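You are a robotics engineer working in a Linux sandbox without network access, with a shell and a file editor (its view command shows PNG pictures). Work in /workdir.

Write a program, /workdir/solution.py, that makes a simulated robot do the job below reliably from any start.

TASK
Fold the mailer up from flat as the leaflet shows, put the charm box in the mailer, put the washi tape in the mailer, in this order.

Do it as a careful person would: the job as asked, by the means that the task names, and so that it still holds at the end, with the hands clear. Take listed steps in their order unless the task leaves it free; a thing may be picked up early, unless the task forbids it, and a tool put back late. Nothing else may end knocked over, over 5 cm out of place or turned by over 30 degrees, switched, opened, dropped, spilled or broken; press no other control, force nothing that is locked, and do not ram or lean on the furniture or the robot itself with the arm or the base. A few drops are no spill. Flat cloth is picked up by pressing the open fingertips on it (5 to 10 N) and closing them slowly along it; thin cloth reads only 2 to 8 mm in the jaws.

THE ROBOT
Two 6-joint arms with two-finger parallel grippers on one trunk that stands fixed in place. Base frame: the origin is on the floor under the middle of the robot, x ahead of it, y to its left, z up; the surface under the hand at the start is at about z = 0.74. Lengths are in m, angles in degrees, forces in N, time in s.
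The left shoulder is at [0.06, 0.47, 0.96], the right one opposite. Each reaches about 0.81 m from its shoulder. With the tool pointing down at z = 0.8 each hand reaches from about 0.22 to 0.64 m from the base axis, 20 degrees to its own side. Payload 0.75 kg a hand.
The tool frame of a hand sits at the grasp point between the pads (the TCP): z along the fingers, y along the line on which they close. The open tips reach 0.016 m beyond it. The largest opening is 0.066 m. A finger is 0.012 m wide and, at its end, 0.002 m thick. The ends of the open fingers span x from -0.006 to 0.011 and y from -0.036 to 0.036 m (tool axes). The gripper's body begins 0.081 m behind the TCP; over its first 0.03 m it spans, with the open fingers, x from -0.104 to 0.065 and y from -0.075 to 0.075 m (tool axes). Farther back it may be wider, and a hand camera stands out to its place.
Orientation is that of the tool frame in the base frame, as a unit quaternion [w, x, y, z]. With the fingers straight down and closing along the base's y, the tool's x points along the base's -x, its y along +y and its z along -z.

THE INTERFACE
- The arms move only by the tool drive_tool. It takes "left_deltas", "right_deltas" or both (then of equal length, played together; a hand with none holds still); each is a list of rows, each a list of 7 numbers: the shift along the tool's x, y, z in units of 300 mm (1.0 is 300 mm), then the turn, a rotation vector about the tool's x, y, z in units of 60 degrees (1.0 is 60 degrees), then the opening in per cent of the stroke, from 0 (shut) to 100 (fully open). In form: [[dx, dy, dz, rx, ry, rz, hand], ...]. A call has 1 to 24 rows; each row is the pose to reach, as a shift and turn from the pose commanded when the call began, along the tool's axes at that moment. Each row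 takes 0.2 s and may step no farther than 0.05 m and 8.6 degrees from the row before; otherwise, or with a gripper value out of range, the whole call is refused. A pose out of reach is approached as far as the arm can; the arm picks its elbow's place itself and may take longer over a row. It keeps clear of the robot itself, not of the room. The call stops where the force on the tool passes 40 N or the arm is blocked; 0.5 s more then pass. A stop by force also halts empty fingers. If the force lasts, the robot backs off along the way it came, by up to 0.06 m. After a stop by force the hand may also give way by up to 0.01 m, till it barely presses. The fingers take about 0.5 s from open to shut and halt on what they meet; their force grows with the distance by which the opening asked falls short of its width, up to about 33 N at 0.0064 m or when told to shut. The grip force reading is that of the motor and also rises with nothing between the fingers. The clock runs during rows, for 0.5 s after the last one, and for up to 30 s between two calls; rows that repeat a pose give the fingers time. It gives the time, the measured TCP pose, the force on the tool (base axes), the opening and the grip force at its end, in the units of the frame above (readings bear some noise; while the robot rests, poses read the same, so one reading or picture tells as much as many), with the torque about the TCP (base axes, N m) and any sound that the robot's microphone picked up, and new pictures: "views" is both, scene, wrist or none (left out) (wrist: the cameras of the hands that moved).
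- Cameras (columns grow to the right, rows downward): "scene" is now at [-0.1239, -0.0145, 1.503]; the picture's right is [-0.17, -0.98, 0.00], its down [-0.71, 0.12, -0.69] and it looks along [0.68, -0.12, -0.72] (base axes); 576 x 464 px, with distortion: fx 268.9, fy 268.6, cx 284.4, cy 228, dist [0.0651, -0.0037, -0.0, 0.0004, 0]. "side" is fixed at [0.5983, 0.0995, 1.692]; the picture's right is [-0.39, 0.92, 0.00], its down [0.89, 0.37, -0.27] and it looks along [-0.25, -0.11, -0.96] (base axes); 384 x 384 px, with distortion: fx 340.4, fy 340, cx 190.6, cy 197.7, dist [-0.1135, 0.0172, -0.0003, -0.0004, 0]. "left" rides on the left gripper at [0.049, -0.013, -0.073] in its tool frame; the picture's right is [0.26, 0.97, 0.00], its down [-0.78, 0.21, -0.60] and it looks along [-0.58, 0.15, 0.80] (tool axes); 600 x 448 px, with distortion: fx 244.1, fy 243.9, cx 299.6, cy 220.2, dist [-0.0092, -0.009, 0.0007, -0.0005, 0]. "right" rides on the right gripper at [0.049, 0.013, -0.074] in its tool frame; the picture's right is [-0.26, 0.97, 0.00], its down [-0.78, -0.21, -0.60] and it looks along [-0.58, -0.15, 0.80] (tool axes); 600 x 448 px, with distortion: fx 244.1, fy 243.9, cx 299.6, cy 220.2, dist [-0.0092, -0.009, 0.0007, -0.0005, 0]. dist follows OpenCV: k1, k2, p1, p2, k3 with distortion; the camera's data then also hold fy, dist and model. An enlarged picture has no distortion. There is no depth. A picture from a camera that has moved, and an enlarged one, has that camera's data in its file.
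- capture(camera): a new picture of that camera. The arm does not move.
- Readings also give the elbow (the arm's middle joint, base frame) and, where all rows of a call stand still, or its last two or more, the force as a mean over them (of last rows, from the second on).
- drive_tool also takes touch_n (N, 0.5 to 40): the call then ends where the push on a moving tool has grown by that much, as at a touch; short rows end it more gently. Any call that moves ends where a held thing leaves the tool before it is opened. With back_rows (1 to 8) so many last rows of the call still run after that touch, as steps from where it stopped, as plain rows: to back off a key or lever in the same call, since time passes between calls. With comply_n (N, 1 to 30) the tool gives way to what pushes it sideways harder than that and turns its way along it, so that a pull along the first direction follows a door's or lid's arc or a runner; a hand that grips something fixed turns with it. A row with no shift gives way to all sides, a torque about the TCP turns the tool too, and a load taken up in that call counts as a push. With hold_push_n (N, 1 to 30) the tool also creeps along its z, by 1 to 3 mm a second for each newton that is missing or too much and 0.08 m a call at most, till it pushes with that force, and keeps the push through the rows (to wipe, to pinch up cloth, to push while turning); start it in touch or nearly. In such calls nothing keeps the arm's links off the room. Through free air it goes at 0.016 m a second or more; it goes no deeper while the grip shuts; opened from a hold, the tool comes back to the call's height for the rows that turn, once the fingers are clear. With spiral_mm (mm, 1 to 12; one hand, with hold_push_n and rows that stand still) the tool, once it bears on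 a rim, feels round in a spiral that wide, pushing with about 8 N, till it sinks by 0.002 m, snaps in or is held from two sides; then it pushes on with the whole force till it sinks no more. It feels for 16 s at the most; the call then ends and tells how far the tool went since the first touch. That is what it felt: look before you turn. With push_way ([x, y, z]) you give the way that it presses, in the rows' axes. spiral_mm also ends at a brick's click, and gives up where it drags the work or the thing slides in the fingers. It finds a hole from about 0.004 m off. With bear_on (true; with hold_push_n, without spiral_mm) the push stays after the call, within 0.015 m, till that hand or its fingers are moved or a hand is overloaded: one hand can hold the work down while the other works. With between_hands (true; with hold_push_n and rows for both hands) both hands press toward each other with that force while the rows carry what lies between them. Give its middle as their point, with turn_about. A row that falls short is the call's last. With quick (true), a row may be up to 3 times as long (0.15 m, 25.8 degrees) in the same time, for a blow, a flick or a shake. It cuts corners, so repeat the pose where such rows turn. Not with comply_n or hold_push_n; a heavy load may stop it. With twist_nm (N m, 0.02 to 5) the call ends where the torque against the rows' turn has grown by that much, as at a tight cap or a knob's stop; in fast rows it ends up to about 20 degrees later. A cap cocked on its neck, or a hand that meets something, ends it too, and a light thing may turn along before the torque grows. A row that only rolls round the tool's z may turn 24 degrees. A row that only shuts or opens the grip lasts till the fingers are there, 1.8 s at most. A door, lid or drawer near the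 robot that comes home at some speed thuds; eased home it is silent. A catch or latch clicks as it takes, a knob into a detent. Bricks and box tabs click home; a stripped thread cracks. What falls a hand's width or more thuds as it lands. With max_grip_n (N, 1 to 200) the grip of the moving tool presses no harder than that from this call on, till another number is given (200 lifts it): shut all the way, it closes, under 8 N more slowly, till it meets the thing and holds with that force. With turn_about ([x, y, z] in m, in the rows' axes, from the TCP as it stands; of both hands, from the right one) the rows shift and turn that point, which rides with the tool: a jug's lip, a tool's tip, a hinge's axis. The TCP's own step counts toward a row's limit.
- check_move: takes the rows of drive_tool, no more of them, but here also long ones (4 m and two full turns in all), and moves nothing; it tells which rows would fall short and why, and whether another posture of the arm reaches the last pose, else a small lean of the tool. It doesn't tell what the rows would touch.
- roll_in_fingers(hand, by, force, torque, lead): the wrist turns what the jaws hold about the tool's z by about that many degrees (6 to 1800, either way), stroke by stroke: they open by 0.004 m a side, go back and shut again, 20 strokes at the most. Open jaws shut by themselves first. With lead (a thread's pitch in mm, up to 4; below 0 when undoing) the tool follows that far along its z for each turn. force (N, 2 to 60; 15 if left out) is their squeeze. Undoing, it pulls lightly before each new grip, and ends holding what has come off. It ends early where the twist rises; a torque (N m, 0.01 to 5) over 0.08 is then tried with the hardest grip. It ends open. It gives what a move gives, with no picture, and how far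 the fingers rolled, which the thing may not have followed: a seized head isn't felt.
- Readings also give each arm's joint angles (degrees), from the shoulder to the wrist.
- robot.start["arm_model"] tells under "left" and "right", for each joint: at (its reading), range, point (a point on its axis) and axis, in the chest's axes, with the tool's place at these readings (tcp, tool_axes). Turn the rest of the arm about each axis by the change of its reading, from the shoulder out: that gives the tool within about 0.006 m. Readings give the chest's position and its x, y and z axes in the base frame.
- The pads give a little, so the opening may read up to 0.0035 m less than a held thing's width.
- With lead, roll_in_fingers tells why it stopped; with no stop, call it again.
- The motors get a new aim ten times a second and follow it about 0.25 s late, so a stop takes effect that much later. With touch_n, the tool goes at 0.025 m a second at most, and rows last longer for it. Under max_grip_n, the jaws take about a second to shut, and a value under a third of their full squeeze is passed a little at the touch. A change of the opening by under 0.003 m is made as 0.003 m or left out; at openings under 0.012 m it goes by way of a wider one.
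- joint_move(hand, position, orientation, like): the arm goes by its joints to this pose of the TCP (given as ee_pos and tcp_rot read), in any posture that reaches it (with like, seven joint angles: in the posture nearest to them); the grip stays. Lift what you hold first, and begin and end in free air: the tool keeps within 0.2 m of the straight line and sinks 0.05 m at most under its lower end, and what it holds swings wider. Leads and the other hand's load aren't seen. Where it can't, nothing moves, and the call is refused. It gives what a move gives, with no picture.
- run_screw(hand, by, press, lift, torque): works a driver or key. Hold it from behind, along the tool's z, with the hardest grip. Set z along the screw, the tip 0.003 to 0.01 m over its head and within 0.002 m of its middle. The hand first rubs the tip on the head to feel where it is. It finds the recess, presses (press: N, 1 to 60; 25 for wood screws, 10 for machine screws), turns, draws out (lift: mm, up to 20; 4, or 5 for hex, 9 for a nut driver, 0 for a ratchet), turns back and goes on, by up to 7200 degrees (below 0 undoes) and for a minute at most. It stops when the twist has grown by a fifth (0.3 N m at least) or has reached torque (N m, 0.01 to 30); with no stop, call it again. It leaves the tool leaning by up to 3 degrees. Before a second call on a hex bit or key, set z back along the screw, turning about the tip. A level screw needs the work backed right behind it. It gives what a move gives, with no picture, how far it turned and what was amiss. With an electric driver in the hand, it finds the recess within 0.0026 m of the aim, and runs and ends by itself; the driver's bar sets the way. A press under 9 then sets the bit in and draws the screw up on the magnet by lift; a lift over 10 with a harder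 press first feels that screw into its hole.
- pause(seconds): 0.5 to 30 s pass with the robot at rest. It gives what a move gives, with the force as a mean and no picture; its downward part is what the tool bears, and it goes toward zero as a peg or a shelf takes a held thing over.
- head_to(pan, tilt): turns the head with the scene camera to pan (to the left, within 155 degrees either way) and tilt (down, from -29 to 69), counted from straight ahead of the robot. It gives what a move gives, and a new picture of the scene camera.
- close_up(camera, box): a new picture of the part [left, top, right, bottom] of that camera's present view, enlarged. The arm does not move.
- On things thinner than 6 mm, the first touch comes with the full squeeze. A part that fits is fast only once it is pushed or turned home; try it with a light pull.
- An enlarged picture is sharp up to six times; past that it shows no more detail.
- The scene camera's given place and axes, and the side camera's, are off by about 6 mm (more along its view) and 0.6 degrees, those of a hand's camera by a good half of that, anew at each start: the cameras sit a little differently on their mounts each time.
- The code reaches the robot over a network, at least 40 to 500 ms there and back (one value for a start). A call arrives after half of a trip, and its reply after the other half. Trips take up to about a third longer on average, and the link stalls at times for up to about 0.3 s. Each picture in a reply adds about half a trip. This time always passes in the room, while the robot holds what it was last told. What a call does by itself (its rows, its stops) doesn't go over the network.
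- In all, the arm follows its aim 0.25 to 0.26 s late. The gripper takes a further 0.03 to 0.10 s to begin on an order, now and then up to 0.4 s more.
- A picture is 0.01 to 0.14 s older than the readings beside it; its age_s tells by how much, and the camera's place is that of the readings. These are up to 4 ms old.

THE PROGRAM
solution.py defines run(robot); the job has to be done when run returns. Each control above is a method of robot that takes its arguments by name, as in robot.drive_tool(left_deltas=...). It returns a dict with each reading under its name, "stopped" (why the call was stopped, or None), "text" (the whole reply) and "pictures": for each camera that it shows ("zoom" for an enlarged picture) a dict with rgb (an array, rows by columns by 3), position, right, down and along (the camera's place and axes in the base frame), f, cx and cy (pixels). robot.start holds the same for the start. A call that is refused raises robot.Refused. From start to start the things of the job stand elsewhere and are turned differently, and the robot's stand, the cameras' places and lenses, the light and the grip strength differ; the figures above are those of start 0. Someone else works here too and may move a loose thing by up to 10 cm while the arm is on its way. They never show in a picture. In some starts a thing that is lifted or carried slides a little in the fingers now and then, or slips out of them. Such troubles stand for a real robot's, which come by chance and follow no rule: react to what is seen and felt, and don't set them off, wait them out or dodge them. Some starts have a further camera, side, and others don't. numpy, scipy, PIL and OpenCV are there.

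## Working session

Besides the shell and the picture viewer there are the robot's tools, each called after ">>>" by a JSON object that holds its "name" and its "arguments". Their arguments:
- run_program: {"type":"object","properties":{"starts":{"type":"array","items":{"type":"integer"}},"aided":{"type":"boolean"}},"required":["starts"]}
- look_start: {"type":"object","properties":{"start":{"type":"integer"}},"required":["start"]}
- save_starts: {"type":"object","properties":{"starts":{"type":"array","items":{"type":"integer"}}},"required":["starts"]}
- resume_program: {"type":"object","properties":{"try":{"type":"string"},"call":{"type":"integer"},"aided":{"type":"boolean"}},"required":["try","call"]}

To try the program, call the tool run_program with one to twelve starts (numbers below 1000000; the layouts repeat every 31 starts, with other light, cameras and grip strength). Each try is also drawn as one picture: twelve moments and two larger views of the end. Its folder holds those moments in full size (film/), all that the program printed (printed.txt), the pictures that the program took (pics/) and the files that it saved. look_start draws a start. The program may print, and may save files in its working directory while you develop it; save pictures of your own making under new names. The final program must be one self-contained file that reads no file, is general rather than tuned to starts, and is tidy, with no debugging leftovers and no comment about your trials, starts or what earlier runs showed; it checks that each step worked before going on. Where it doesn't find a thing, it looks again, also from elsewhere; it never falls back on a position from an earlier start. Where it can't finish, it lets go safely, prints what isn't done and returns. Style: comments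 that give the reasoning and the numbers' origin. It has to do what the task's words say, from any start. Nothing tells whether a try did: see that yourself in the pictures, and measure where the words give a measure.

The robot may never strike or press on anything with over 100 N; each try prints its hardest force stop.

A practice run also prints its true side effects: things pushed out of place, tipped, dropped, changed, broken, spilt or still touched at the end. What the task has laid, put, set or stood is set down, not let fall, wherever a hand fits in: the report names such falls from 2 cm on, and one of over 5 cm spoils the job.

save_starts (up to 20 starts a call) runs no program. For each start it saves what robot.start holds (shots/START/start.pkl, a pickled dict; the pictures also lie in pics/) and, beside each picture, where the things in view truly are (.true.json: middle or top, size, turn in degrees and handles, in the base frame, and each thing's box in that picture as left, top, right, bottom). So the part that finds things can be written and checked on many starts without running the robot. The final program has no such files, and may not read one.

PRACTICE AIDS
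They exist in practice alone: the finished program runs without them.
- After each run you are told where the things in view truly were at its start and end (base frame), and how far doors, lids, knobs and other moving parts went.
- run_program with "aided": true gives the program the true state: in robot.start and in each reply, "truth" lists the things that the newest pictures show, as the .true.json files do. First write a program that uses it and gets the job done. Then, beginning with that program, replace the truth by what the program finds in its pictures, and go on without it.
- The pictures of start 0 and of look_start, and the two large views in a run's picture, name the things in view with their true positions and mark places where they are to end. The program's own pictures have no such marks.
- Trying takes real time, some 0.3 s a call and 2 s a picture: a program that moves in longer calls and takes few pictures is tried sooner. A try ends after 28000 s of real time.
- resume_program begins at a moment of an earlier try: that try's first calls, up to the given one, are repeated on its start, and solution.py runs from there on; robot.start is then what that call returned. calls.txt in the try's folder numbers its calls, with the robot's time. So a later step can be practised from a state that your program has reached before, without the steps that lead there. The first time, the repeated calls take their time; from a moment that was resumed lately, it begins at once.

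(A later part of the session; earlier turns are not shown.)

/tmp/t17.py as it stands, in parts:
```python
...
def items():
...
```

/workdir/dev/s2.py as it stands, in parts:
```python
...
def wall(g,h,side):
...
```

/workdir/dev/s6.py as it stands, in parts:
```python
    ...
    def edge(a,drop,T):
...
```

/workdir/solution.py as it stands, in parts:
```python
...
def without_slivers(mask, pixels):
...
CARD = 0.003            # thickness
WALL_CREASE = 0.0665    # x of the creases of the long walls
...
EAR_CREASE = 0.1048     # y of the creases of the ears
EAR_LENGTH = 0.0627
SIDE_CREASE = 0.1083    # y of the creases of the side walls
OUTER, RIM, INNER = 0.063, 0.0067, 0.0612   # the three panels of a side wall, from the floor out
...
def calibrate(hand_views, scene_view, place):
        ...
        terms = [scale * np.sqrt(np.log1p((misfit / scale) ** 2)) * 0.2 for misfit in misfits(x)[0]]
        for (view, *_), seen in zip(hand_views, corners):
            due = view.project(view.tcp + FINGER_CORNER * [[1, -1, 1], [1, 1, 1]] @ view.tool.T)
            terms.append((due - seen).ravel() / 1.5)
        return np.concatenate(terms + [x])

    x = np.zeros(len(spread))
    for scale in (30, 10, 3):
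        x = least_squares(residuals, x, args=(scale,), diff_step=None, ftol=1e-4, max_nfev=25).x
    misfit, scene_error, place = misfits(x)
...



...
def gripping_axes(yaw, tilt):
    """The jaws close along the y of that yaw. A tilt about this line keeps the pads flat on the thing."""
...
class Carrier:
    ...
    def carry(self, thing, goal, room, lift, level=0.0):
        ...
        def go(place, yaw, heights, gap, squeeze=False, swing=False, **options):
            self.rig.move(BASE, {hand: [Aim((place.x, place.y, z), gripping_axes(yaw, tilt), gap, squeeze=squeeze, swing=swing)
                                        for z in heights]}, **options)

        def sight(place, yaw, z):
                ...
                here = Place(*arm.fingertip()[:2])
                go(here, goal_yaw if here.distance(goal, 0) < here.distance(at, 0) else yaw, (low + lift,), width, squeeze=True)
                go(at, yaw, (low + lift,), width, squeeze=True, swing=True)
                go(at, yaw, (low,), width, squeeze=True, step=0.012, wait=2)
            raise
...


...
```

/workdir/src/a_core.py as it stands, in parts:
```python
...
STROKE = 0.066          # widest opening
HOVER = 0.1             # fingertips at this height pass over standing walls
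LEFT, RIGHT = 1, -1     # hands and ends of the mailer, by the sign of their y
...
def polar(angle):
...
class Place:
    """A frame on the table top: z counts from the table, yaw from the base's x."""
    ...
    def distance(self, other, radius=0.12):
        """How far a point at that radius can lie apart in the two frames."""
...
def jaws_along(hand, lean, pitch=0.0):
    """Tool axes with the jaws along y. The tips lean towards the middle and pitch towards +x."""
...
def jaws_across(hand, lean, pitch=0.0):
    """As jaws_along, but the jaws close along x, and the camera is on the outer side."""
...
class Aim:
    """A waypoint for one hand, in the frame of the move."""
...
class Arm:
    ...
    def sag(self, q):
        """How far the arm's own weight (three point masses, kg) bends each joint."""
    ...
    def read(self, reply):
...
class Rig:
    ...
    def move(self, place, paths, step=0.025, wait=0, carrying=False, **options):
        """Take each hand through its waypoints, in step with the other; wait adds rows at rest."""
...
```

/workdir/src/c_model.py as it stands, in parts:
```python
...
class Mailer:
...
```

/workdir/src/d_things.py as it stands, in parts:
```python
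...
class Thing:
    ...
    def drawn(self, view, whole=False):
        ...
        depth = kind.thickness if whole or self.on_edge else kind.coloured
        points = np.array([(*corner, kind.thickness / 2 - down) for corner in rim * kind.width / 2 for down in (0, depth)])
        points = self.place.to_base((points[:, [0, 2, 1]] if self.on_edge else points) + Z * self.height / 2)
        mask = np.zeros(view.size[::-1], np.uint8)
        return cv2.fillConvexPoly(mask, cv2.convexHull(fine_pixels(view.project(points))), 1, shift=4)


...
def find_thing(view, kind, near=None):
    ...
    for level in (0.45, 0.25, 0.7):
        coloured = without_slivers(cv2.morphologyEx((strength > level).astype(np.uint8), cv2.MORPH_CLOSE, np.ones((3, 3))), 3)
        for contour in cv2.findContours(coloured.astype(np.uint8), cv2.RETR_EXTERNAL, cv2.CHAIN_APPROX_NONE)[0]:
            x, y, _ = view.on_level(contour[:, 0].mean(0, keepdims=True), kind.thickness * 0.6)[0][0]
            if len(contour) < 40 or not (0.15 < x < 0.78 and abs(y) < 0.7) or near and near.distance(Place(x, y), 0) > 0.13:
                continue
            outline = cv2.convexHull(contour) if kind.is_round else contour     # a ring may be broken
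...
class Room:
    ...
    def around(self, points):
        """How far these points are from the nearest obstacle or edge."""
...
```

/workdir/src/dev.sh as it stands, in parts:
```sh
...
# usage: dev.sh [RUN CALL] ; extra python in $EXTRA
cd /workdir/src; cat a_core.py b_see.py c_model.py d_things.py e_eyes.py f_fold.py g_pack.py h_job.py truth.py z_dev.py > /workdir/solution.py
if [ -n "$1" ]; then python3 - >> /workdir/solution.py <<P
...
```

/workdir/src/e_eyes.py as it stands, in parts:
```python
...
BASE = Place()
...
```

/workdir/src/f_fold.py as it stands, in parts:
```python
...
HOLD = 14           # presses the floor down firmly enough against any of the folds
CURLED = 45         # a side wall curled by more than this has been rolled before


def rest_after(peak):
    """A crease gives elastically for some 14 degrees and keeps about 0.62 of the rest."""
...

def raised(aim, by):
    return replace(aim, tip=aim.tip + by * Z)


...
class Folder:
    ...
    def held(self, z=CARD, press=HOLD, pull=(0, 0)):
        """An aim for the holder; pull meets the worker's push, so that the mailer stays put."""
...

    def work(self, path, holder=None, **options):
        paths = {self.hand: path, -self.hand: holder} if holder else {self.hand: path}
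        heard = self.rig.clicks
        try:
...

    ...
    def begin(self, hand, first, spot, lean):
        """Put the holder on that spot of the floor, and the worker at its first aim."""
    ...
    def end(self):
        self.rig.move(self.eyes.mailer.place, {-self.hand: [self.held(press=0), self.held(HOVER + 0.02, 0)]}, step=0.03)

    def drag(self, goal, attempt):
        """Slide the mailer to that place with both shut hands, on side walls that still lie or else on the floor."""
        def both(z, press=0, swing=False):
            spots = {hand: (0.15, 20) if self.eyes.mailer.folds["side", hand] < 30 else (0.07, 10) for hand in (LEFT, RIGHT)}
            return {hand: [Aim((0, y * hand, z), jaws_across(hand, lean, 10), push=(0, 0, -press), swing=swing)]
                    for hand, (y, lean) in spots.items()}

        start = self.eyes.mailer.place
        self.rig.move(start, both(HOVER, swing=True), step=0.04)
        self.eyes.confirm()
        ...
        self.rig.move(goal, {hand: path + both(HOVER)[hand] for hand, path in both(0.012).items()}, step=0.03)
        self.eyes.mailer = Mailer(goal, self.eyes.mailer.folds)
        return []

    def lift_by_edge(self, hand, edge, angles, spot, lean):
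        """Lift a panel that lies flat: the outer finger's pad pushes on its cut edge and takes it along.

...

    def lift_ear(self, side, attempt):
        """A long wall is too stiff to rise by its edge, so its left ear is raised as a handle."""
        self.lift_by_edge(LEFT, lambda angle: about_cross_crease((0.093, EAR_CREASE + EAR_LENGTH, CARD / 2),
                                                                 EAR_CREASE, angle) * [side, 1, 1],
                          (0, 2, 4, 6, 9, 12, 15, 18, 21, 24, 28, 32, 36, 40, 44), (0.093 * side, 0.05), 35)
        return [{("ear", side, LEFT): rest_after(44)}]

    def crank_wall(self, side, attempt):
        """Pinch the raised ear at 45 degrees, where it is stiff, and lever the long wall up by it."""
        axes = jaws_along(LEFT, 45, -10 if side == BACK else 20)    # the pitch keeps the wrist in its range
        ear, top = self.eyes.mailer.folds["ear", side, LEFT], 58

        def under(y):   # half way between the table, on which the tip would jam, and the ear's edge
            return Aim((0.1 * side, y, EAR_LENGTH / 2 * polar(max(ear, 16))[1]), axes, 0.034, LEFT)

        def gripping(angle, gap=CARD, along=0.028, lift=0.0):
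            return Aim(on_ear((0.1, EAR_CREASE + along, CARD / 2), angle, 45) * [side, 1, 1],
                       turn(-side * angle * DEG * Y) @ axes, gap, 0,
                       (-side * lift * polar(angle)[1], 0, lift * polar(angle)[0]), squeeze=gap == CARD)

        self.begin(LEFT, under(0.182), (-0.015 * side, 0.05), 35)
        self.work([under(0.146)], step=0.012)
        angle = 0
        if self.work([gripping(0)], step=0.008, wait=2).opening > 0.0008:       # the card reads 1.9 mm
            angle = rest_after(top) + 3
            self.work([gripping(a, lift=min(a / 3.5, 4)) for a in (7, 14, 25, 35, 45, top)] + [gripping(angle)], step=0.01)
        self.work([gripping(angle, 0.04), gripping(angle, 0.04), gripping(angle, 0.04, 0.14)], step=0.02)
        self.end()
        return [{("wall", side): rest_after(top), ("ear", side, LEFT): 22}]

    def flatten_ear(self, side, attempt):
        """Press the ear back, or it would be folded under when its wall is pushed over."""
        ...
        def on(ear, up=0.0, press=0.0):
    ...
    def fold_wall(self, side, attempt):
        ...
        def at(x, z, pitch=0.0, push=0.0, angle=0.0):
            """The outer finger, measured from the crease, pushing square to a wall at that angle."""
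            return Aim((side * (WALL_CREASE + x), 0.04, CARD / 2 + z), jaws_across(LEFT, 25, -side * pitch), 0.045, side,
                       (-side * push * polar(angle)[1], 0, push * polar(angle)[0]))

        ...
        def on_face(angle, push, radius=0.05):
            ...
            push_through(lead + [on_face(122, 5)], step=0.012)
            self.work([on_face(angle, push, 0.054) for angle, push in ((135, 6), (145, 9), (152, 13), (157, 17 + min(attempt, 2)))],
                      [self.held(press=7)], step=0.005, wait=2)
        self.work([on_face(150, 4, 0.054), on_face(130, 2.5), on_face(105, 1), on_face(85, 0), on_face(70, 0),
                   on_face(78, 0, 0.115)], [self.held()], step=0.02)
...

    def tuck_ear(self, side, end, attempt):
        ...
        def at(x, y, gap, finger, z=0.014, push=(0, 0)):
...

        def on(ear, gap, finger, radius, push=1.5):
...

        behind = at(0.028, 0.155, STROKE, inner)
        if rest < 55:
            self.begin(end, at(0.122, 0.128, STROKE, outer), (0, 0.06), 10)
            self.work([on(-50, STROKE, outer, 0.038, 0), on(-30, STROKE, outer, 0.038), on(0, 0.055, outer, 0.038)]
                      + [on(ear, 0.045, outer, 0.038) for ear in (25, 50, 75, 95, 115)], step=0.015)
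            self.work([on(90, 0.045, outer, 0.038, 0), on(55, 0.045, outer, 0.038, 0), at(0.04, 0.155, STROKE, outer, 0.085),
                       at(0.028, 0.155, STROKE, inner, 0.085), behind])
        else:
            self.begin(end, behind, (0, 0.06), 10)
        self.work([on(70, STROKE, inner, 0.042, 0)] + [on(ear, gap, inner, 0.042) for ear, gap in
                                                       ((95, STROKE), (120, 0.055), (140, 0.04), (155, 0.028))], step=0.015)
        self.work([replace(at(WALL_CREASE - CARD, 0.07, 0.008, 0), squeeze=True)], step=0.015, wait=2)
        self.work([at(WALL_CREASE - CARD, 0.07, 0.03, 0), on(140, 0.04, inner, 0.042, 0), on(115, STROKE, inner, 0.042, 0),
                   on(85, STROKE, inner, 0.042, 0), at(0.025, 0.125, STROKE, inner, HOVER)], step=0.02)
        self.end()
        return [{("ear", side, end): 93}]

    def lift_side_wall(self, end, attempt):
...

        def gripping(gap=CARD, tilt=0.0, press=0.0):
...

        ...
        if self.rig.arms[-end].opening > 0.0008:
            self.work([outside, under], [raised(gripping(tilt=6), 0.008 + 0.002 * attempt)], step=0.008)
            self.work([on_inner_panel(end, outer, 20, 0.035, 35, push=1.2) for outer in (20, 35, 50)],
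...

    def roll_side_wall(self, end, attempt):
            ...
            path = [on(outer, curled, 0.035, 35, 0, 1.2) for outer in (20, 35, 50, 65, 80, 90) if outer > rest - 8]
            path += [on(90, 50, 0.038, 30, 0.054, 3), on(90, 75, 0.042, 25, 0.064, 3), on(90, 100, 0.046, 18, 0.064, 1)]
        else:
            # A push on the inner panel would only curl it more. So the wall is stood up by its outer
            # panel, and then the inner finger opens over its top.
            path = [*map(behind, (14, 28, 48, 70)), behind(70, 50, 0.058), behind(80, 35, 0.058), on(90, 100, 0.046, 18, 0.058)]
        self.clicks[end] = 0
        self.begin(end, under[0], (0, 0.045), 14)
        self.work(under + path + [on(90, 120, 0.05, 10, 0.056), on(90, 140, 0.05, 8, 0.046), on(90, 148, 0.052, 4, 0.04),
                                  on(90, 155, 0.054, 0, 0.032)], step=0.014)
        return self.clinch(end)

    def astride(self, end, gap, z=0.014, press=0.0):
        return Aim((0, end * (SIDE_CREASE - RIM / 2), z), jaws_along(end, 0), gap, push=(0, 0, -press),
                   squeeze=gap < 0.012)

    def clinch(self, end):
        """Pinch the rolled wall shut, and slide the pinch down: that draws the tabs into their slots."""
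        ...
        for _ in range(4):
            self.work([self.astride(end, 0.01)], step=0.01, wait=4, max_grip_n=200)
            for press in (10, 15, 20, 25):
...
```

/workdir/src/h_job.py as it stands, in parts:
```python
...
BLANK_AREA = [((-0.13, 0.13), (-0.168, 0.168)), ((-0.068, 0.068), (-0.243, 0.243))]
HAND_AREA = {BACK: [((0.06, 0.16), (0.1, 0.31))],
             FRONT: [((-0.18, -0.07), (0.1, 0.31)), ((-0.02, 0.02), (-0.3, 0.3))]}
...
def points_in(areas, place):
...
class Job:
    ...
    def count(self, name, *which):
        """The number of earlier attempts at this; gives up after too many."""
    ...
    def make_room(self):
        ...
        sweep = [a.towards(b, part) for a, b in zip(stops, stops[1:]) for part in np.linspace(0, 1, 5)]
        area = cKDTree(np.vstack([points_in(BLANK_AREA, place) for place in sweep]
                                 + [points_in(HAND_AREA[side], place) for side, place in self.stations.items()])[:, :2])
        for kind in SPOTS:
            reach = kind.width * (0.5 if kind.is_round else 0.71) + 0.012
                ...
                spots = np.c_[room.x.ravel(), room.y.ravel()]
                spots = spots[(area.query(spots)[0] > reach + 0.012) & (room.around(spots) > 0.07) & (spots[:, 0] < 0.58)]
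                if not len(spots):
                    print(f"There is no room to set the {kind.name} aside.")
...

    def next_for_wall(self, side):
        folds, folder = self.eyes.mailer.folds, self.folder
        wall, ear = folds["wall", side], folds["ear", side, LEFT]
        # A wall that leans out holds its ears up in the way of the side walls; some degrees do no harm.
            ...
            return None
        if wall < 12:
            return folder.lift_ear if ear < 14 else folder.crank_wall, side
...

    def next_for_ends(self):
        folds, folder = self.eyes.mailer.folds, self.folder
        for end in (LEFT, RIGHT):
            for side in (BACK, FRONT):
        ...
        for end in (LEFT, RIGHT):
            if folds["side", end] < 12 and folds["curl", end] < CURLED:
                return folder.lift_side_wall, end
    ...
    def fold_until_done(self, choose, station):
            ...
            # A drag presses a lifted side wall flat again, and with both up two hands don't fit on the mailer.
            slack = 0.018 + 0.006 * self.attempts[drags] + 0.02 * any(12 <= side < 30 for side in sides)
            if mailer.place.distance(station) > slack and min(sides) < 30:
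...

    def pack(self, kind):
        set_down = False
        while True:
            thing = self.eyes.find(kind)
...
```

```bash
cd /workdir/src; python3 - <<'E'
def sub(f, pairs):
    s=open(f).read()
    for a,b in pairs:
        assert s.count(a)==1,(f,a,s.count(a))
        s=s.replace(a,b)
    open(f,'w').write(s)
s=open('f_fold.py').read()
a=s.index('    def lift_by_edge'); b=s.index('    def crank_wall')
s=s[:a]+'''    def lift_ear(self, side, attempt):
        """A lying long wall gives no hold, so its left ear is raised as a handle.

        The outer finger's pad pushes on the ear's cut edge and takes it along by friction. The pad
        meets the edge almost squarely, leaning just enough to keep the other finger off the card.
        """
        top = 44

        def aim(angle, out=0.0, up=0.0, push=0.0, down=0.0):
            y, z = [EAR_CREASE + out, up] + EAR_LENGTH * polar(angle)
            return Aim((0.093 * side, y, z), jaws_along(LEFT, 9), 0.056, LEFT, (0, -push, -down))

        def push_through(path, **options):
            return self.work(path, [self.held(pull=(0, -each.push[1] / 2)) for each in path], **options)

        self.begin(LEFT, aim(0, 0.008), (0.093 * side, 0.05), 35)
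        # The tip bears on the table, or it would ride up over the thin edge.
        push = 4.5
        arm = push_through([aim(0, 0.008, down=4), aim(0, down=4), aim(0, push=push, down=4)], step=0.005)
        # The joints' friction takes an unknown part of the push; the gripper's motor feels the rest.
        while arm.grip_force < 4 and push < 9:
            push += min(2, 0.9 * (4.5 - arm.grip_force))
            push_through([aim(0, push=push, down=4)])
        # Slowly at first, while the pad overlaps the edge least. As the ear rises, less push is needed.
        push_through([aim(angle, push=push * max(0.55, 1 - 0.8 * polar(angle)[1]))
                      for angle in (0, 2, 4, 6, 9, 12, 15, 18, 21, 24, 28, 32, 36, 40, top)], step=0.012, wait=1)
        self.work([aim(33, 0.009), aim(26, 0.02), aim(26, 0.025, 0.04), aim(0, 0.01, HOVER + 0.02)], [self.held()])
        self.end()
        return [{("ear", side, LEFT): rest_after(top)}]

'''+s[b:]
open('f_fold.py','w').write(s)
sub('f_fold.py',[
('''CURLED = 45         # a side wall curled by more than this has been rolled before
''','''CURLED = 45         # a side wall curled by more than this has been rolled before
LIFTED = 12         # under a wall that is raised by this much a finger fits
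PINCHED = 0.0008    # shut jaws read 1.9 mm on the card, and 0 where they have missed it
'''),
('''        self.rig.move(self.eyes.mailer.place, {-self.hand: [self.held(press=0), self.held(HOVER + 0.02, 0)]}, step=0.03)
''','''        """Lift the holder off."""
        path = [self.held(press=0), self.held(HOVER + 0.02, 0)]
        self.rig.move(self.eyes.mailer.place, {-self.hand: path}, step=0.03)
'''),
('''        def both(z, press=0, swing=False):
            spots = {hand: (0.15, 20) if self.eyes.mailer.folds["side", hand] < 30 else (0.07, 10) for hand in (LEFT, RIGHT)}
            return''','''        start, folds = self.eyes.mailer.place, self.eyes.mailer.folds
        spots = {hand: (0.15, 20) if folds["side", hand] < 30 else (0.07, 10) for hand in (LEFT, RIGHT)}

        def both(z, press=0, swing=False):
            return'''),
('''        start = self.eyes.mailer.place
        self.rig.move(start, both(HOVER''','''        self.rig.move(start, both(HOVER'''),
("Mailer(goal, self.eyes.mailer.folds)","Mailer(goal, folds)"),
(".opening > 0.0008:       # the card reads 1.9 mm",".opening > PINCHED:"),
(".opening > 0.0008:\n",".opening > PINCHED:\n"),
('''            self.work([gripping(a, lift=min(a / 3.5, 4)) for a in (7, 14, 25, 35, 45, top)] + [gripping(angle)], step=0.01)
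''','''            path = [gripping(a, lift=min(a / 3.5, 4)) for a in (7, 14, 25, 35, 45, top)]
            self.work(path + [gripping(angle)], step=0.01)
'''),
('''            return Aim((side * (WALL_CREASE + x), 0.04, CARD / 2 + z), jaws_across(LEFT, 25, -side * pitch), 0.045, side,
                       (-side * push''','''            return Aim((side * (WALL_CREASE + x), 0.04, CARD / 2 + z), jaws_across(LEFT, 25, -side * pitch),
                       0.045, side, (-side * push'''),
('''            self.work([on_face(angle, push, 0.054) for angle, push in ((135, 6), (145, 9), (152, 13), (157, 17 + min(attempt, 2)))],
                      [self.held(press=7)], step=0.005, wait=2)
''','''            steps = (135, 6), (145, 9), (152, 13), (157, 17 + min(attempt, 2))
            self.work([on_face(angle, push, 0.054) for angle, push in steps], [self.held(press=7)], step=0.005, wait=2)
'''),
('''        behind = at(0.028, 0.155, STROKE, inner)
        if rest < 55:
''','''        # The outer finger brings the ear in over the floor; the inner one then folds it on against the wall.
        behind = at(0.028, 0.155, STROKE, inner)
        if rest < 55:
'''),
('''            self.work([on(90, 0.045, outer, 0.038, 0), on(55, 0.045, outer, 0.038, 0), at(0.04, 0.155, STROKE, outer, 0.085),
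                       at(0.028, 0.155, STROKE, inner, 0.085), behind])
''','''            self.work([on(90, 0.045, outer, 0.038, 0), on(55, 0.045, outer, 0.038, 0),
                       at(0.04, 0.155, STROKE, outer, 0.085), at(0.028, 0.155, STROKE, inner, 0.085), behind])
'''),
('''        self.work([on(70, STROKE, inner, 0.042, 0)] + [on(ear, gap, inner, 0.042) for ear, gap in
                                                       ((95, STROKE), (120, 0.055), (140, 0.04), (155, 0.028))], step=0.015)
''','''        path = [on(ear, gap, inner, 0.042) for ear, gap in ((95, STROKE), (120, 0.055), (140, 0.04), (155, 0.028))]
        self.work([on(70, STROKE, inner, 0.042, 0)] + path, step=0.015)
'''),
('''        self.work([at(WALL_CREASE - CARD, 0.07, 0.03, 0), on(140, 0.04, inner, 0.042, 0), on(115, STROKE, inner, 0.042, 0),
                   on(85, STROKE, inner, 0.042, 0), at(0.025, 0.125, STROKE, inner, HOVER)], step=0.02)
''','''        path = [on(ear, gap, inner, 0.042, 0) for ear, gap in ((140, 0.04), (115, STROKE), (85, STROKE))]
        self.work([at(WALL_CREASE - CARD, 0.07, 0.03, 0), *path, at(0.025, 0.125, STROKE, inner, HOVER)], step=0.02)
'''),
('''            self.work([outside, under], [raised''','''            # Six degrees raise the side wall's edge by 36 mm; the rest makes up for the arm's sag.
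            self.work([outside, under], [raised'''),
('''            path += [on(90, 50, 0.038, 30, 0.054, 3), on(90, 75, 0.042, 25, 0.064, 3), on(90, 100, 0.046, 18, 0.064, 1)]
''','''            path += [on(90, 50, 0.038, 30, 0.054, 3), on(90, 75, 0.042, 25, 0.064, 3),
                     on(90, 100, 0.046, 18, 0.064, 1)]
'''),
('''            path = [*map(behind, (14, 28, 48, 70)), behind(70, 50, 0.058), behind(80, 35, 0.058), on(90, 100, 0.046, 18, 0.058)]
''','''            path = [*map(behind, (14, 28, 48, 70)), behind(70, 50, 0.058), behind(80, 35, 0.058),
                    on(90, 100, 0.046, 18, 0.058)]
        path += [on(90, 120, 0.05, 10, 0.056), on(90, 140, 0.05, 8, 0.046), on(90, 148, 0.052, 4, 0.04),
                 on(90, 155, 0.054, 0, 0.032)]
'''),
('''        self.work(under + path + [on(90, 120, 0.05, 10, 0.056), on(90, 140, 0.05, 8, 0.046), on(90, 148, 0.052, 4, 0.04),
                                  on(90, 155, 0.054, 0, 0.032)], step=0.014)
''','''        self.work(under + path, step=0.014)
'''),
('''    def astride(self, end, gap, z=0.014, press=0.0):
        return Aim((0, end * (SIDE_CREASE - RIM / 2), z), jaws_along(end, 0), gap, push=(0, 0, -press),
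                   squeeze=gap < 0.012)

''',''),
('''def raised(aim, by):''','''def astride(end, gap, z=0.014, press=0.0):
    """A finger on either side of a rolled side wall."""
    return Aim((0, end * (SIDE_CREASE - RIM / 2), z), jaws_along(end, 0), gap, push=(0, 0, -press), squeeze=gap < 0.012)


def raised(aim, by):'''),
('''    def work(self, path, holder=None, **options):
''','''    def work(self, path, holder=None, **options):
        """Move the worker, and the holder if it has a path. Returns the worker's arm."""
'''),
])
s=open('f_fold.py').read().replace('self.astride(','astride('); open('f_fold.py','w').write(s)
sub('d_things.py',[
('''        points = np.array([(*corner, kind.thickness / 2 - down) for corner in rim * kind.width / 2 for down in (0, depth)])
''','''        points = np.array([(*corner, kind.thickness / 2 - down)
                           for corner in rim * kind.width / 2 for down in (0, depth)])
'''),
('''        coloured = without_slivers(cv2.morphologyEx((strength > level).astype(np.uint8), cv2.MORPH_CLOSE, np.ones((3, 3))), 3)
''','''        closed = cv2.morphologyEx((strength > level).astype(np.uint8), cv2.MORPH_CLOSE, np.ones((3, 3)))
        coloured = without_slivers(closed, 3)
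'''),
('''            if len(contour) < 40 or not (0.15 < x < 0.78 and abs(y) < 0.7) or near and near.distance(Place(x, y), 0) > 0.13:
''','''            on_table = 0.15 < x < 0.78 and abs(y) < 0.7
            if len(contour) < 40 or not on_table or (near and near.distance(Place(x, y), 0) > 0.13):
'''),
])
sub('g_pack.py',[
('''            self.rig.move(BASE, {hand: [Aim((place.x, place.y, z), gripping_axes(yaw, tilt), gap, squeeze=squeeze, swing=swing)
                                        for z in heights]}, **options)
''','''            axes = gripping_axes(yaw, tilt)
            path = [Aim((place.x, place.y, z), axes, gap, squeeze=squeeze, swing=swing) for z in heights]
            self.rig.move(BASE, {hand: path}, **options)
'''),
('''                go(here, goal_yaw if here.distance(goal, 0) < here.distance(at, 0) else yaw, (low + lift,), width, squeeze=True)
''','''                present_yaw = goal_yaw if here.distance(goal, 0) < here.distance(at, 0) else yaw
                go(here, present_yaw, (low + lift,), width, squeeze=True)
'''),
])
sub('h_job.py',[
('''        area = cKDTree(np.vstack([points_in(BLANK_AREA, place) for place in sweep]
                                 + [points_in(HAND_AREA[side], place) for side, place in self.stations.items()])[:, :2])
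''','''        points = [points_in(BLANK_AREA, place) for place in sweep]
        points += [points_in(HAND_AREA[side], place) for side, place in self.stations.items()]
        area = cKDTree(np.vstack(points)[:, :2])
'''),
('''                spots = spots[(area.query(spots)[0] > reach + 0.012) & (room.around(spots) > 0.07) & (spots[:, 0] < 0.58)]
''','''                in_reach = spots[:, 0] < 0.58
                spots = spots[in_reach & (area.query(spots)[0] > reach + 0.012) & (room.around(spots) > 0.07)]
'''),
("any(12 <= side < 30","any(LIFTED <= side < 30"),
('if wall < 12:','if wall < LIFTED:'),
('if folds["side", end] < 12 and','if folds["side", end] < LIFTED and'),
('''    def next_for_wall(self, side):
''','''    def next_for_wall(self, side):
        """The next fold for a long wall, with its arguments; None once the wall stands."""
'''),
('''    def next_for_ends(self):
''','''    def next_for_ends(self):
        """The next fold for the ears and side walls; None once both ends are locked."""
'''),
('''    def pack(self, kind):
''','''    def pack(self, kind):
        """Carry the thing into the mailer, till a picture shows it there."""
'''),
])
sub('b_see.py',[("diff_step=None, ","")])
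E
./mk.sh a_core.py b_see.py c_model.py d_things.py e_eyes.py f_fold.py g_pack.py h_job.py; awk 'length>120{print FILENAME": "FNR": "length}' ../solution.py; wc ../solution.py; python3 -m pyflakes ../solution.py 2>&1 | head; python3 - <<'E'
import re,ast
s=open('/workdir/solution.py').read()
t=ast.parse(s)
names=[n.id for x in t.body if isinstance(x,ast.Assign) for n in ast.walk(x.targets[0]) if isinstance(n,ast.Name)]+[n.name for n in ast.walk(t) if isinstance(n,(ast.FunctionDef,ast.ClassDef))]+[a.asname or a.name for x in t.body if isinstance(x,(ast.Import,ast.ImportFrom)) for a in x.names]
print([n for n in names if len(re.findall(r'\b'+n+r'\b',s))<2])
E
./dev.sh
```

```text
 1567 10247 80880 ../solution.py
python3.13: No module named pyflakes
['run']
```

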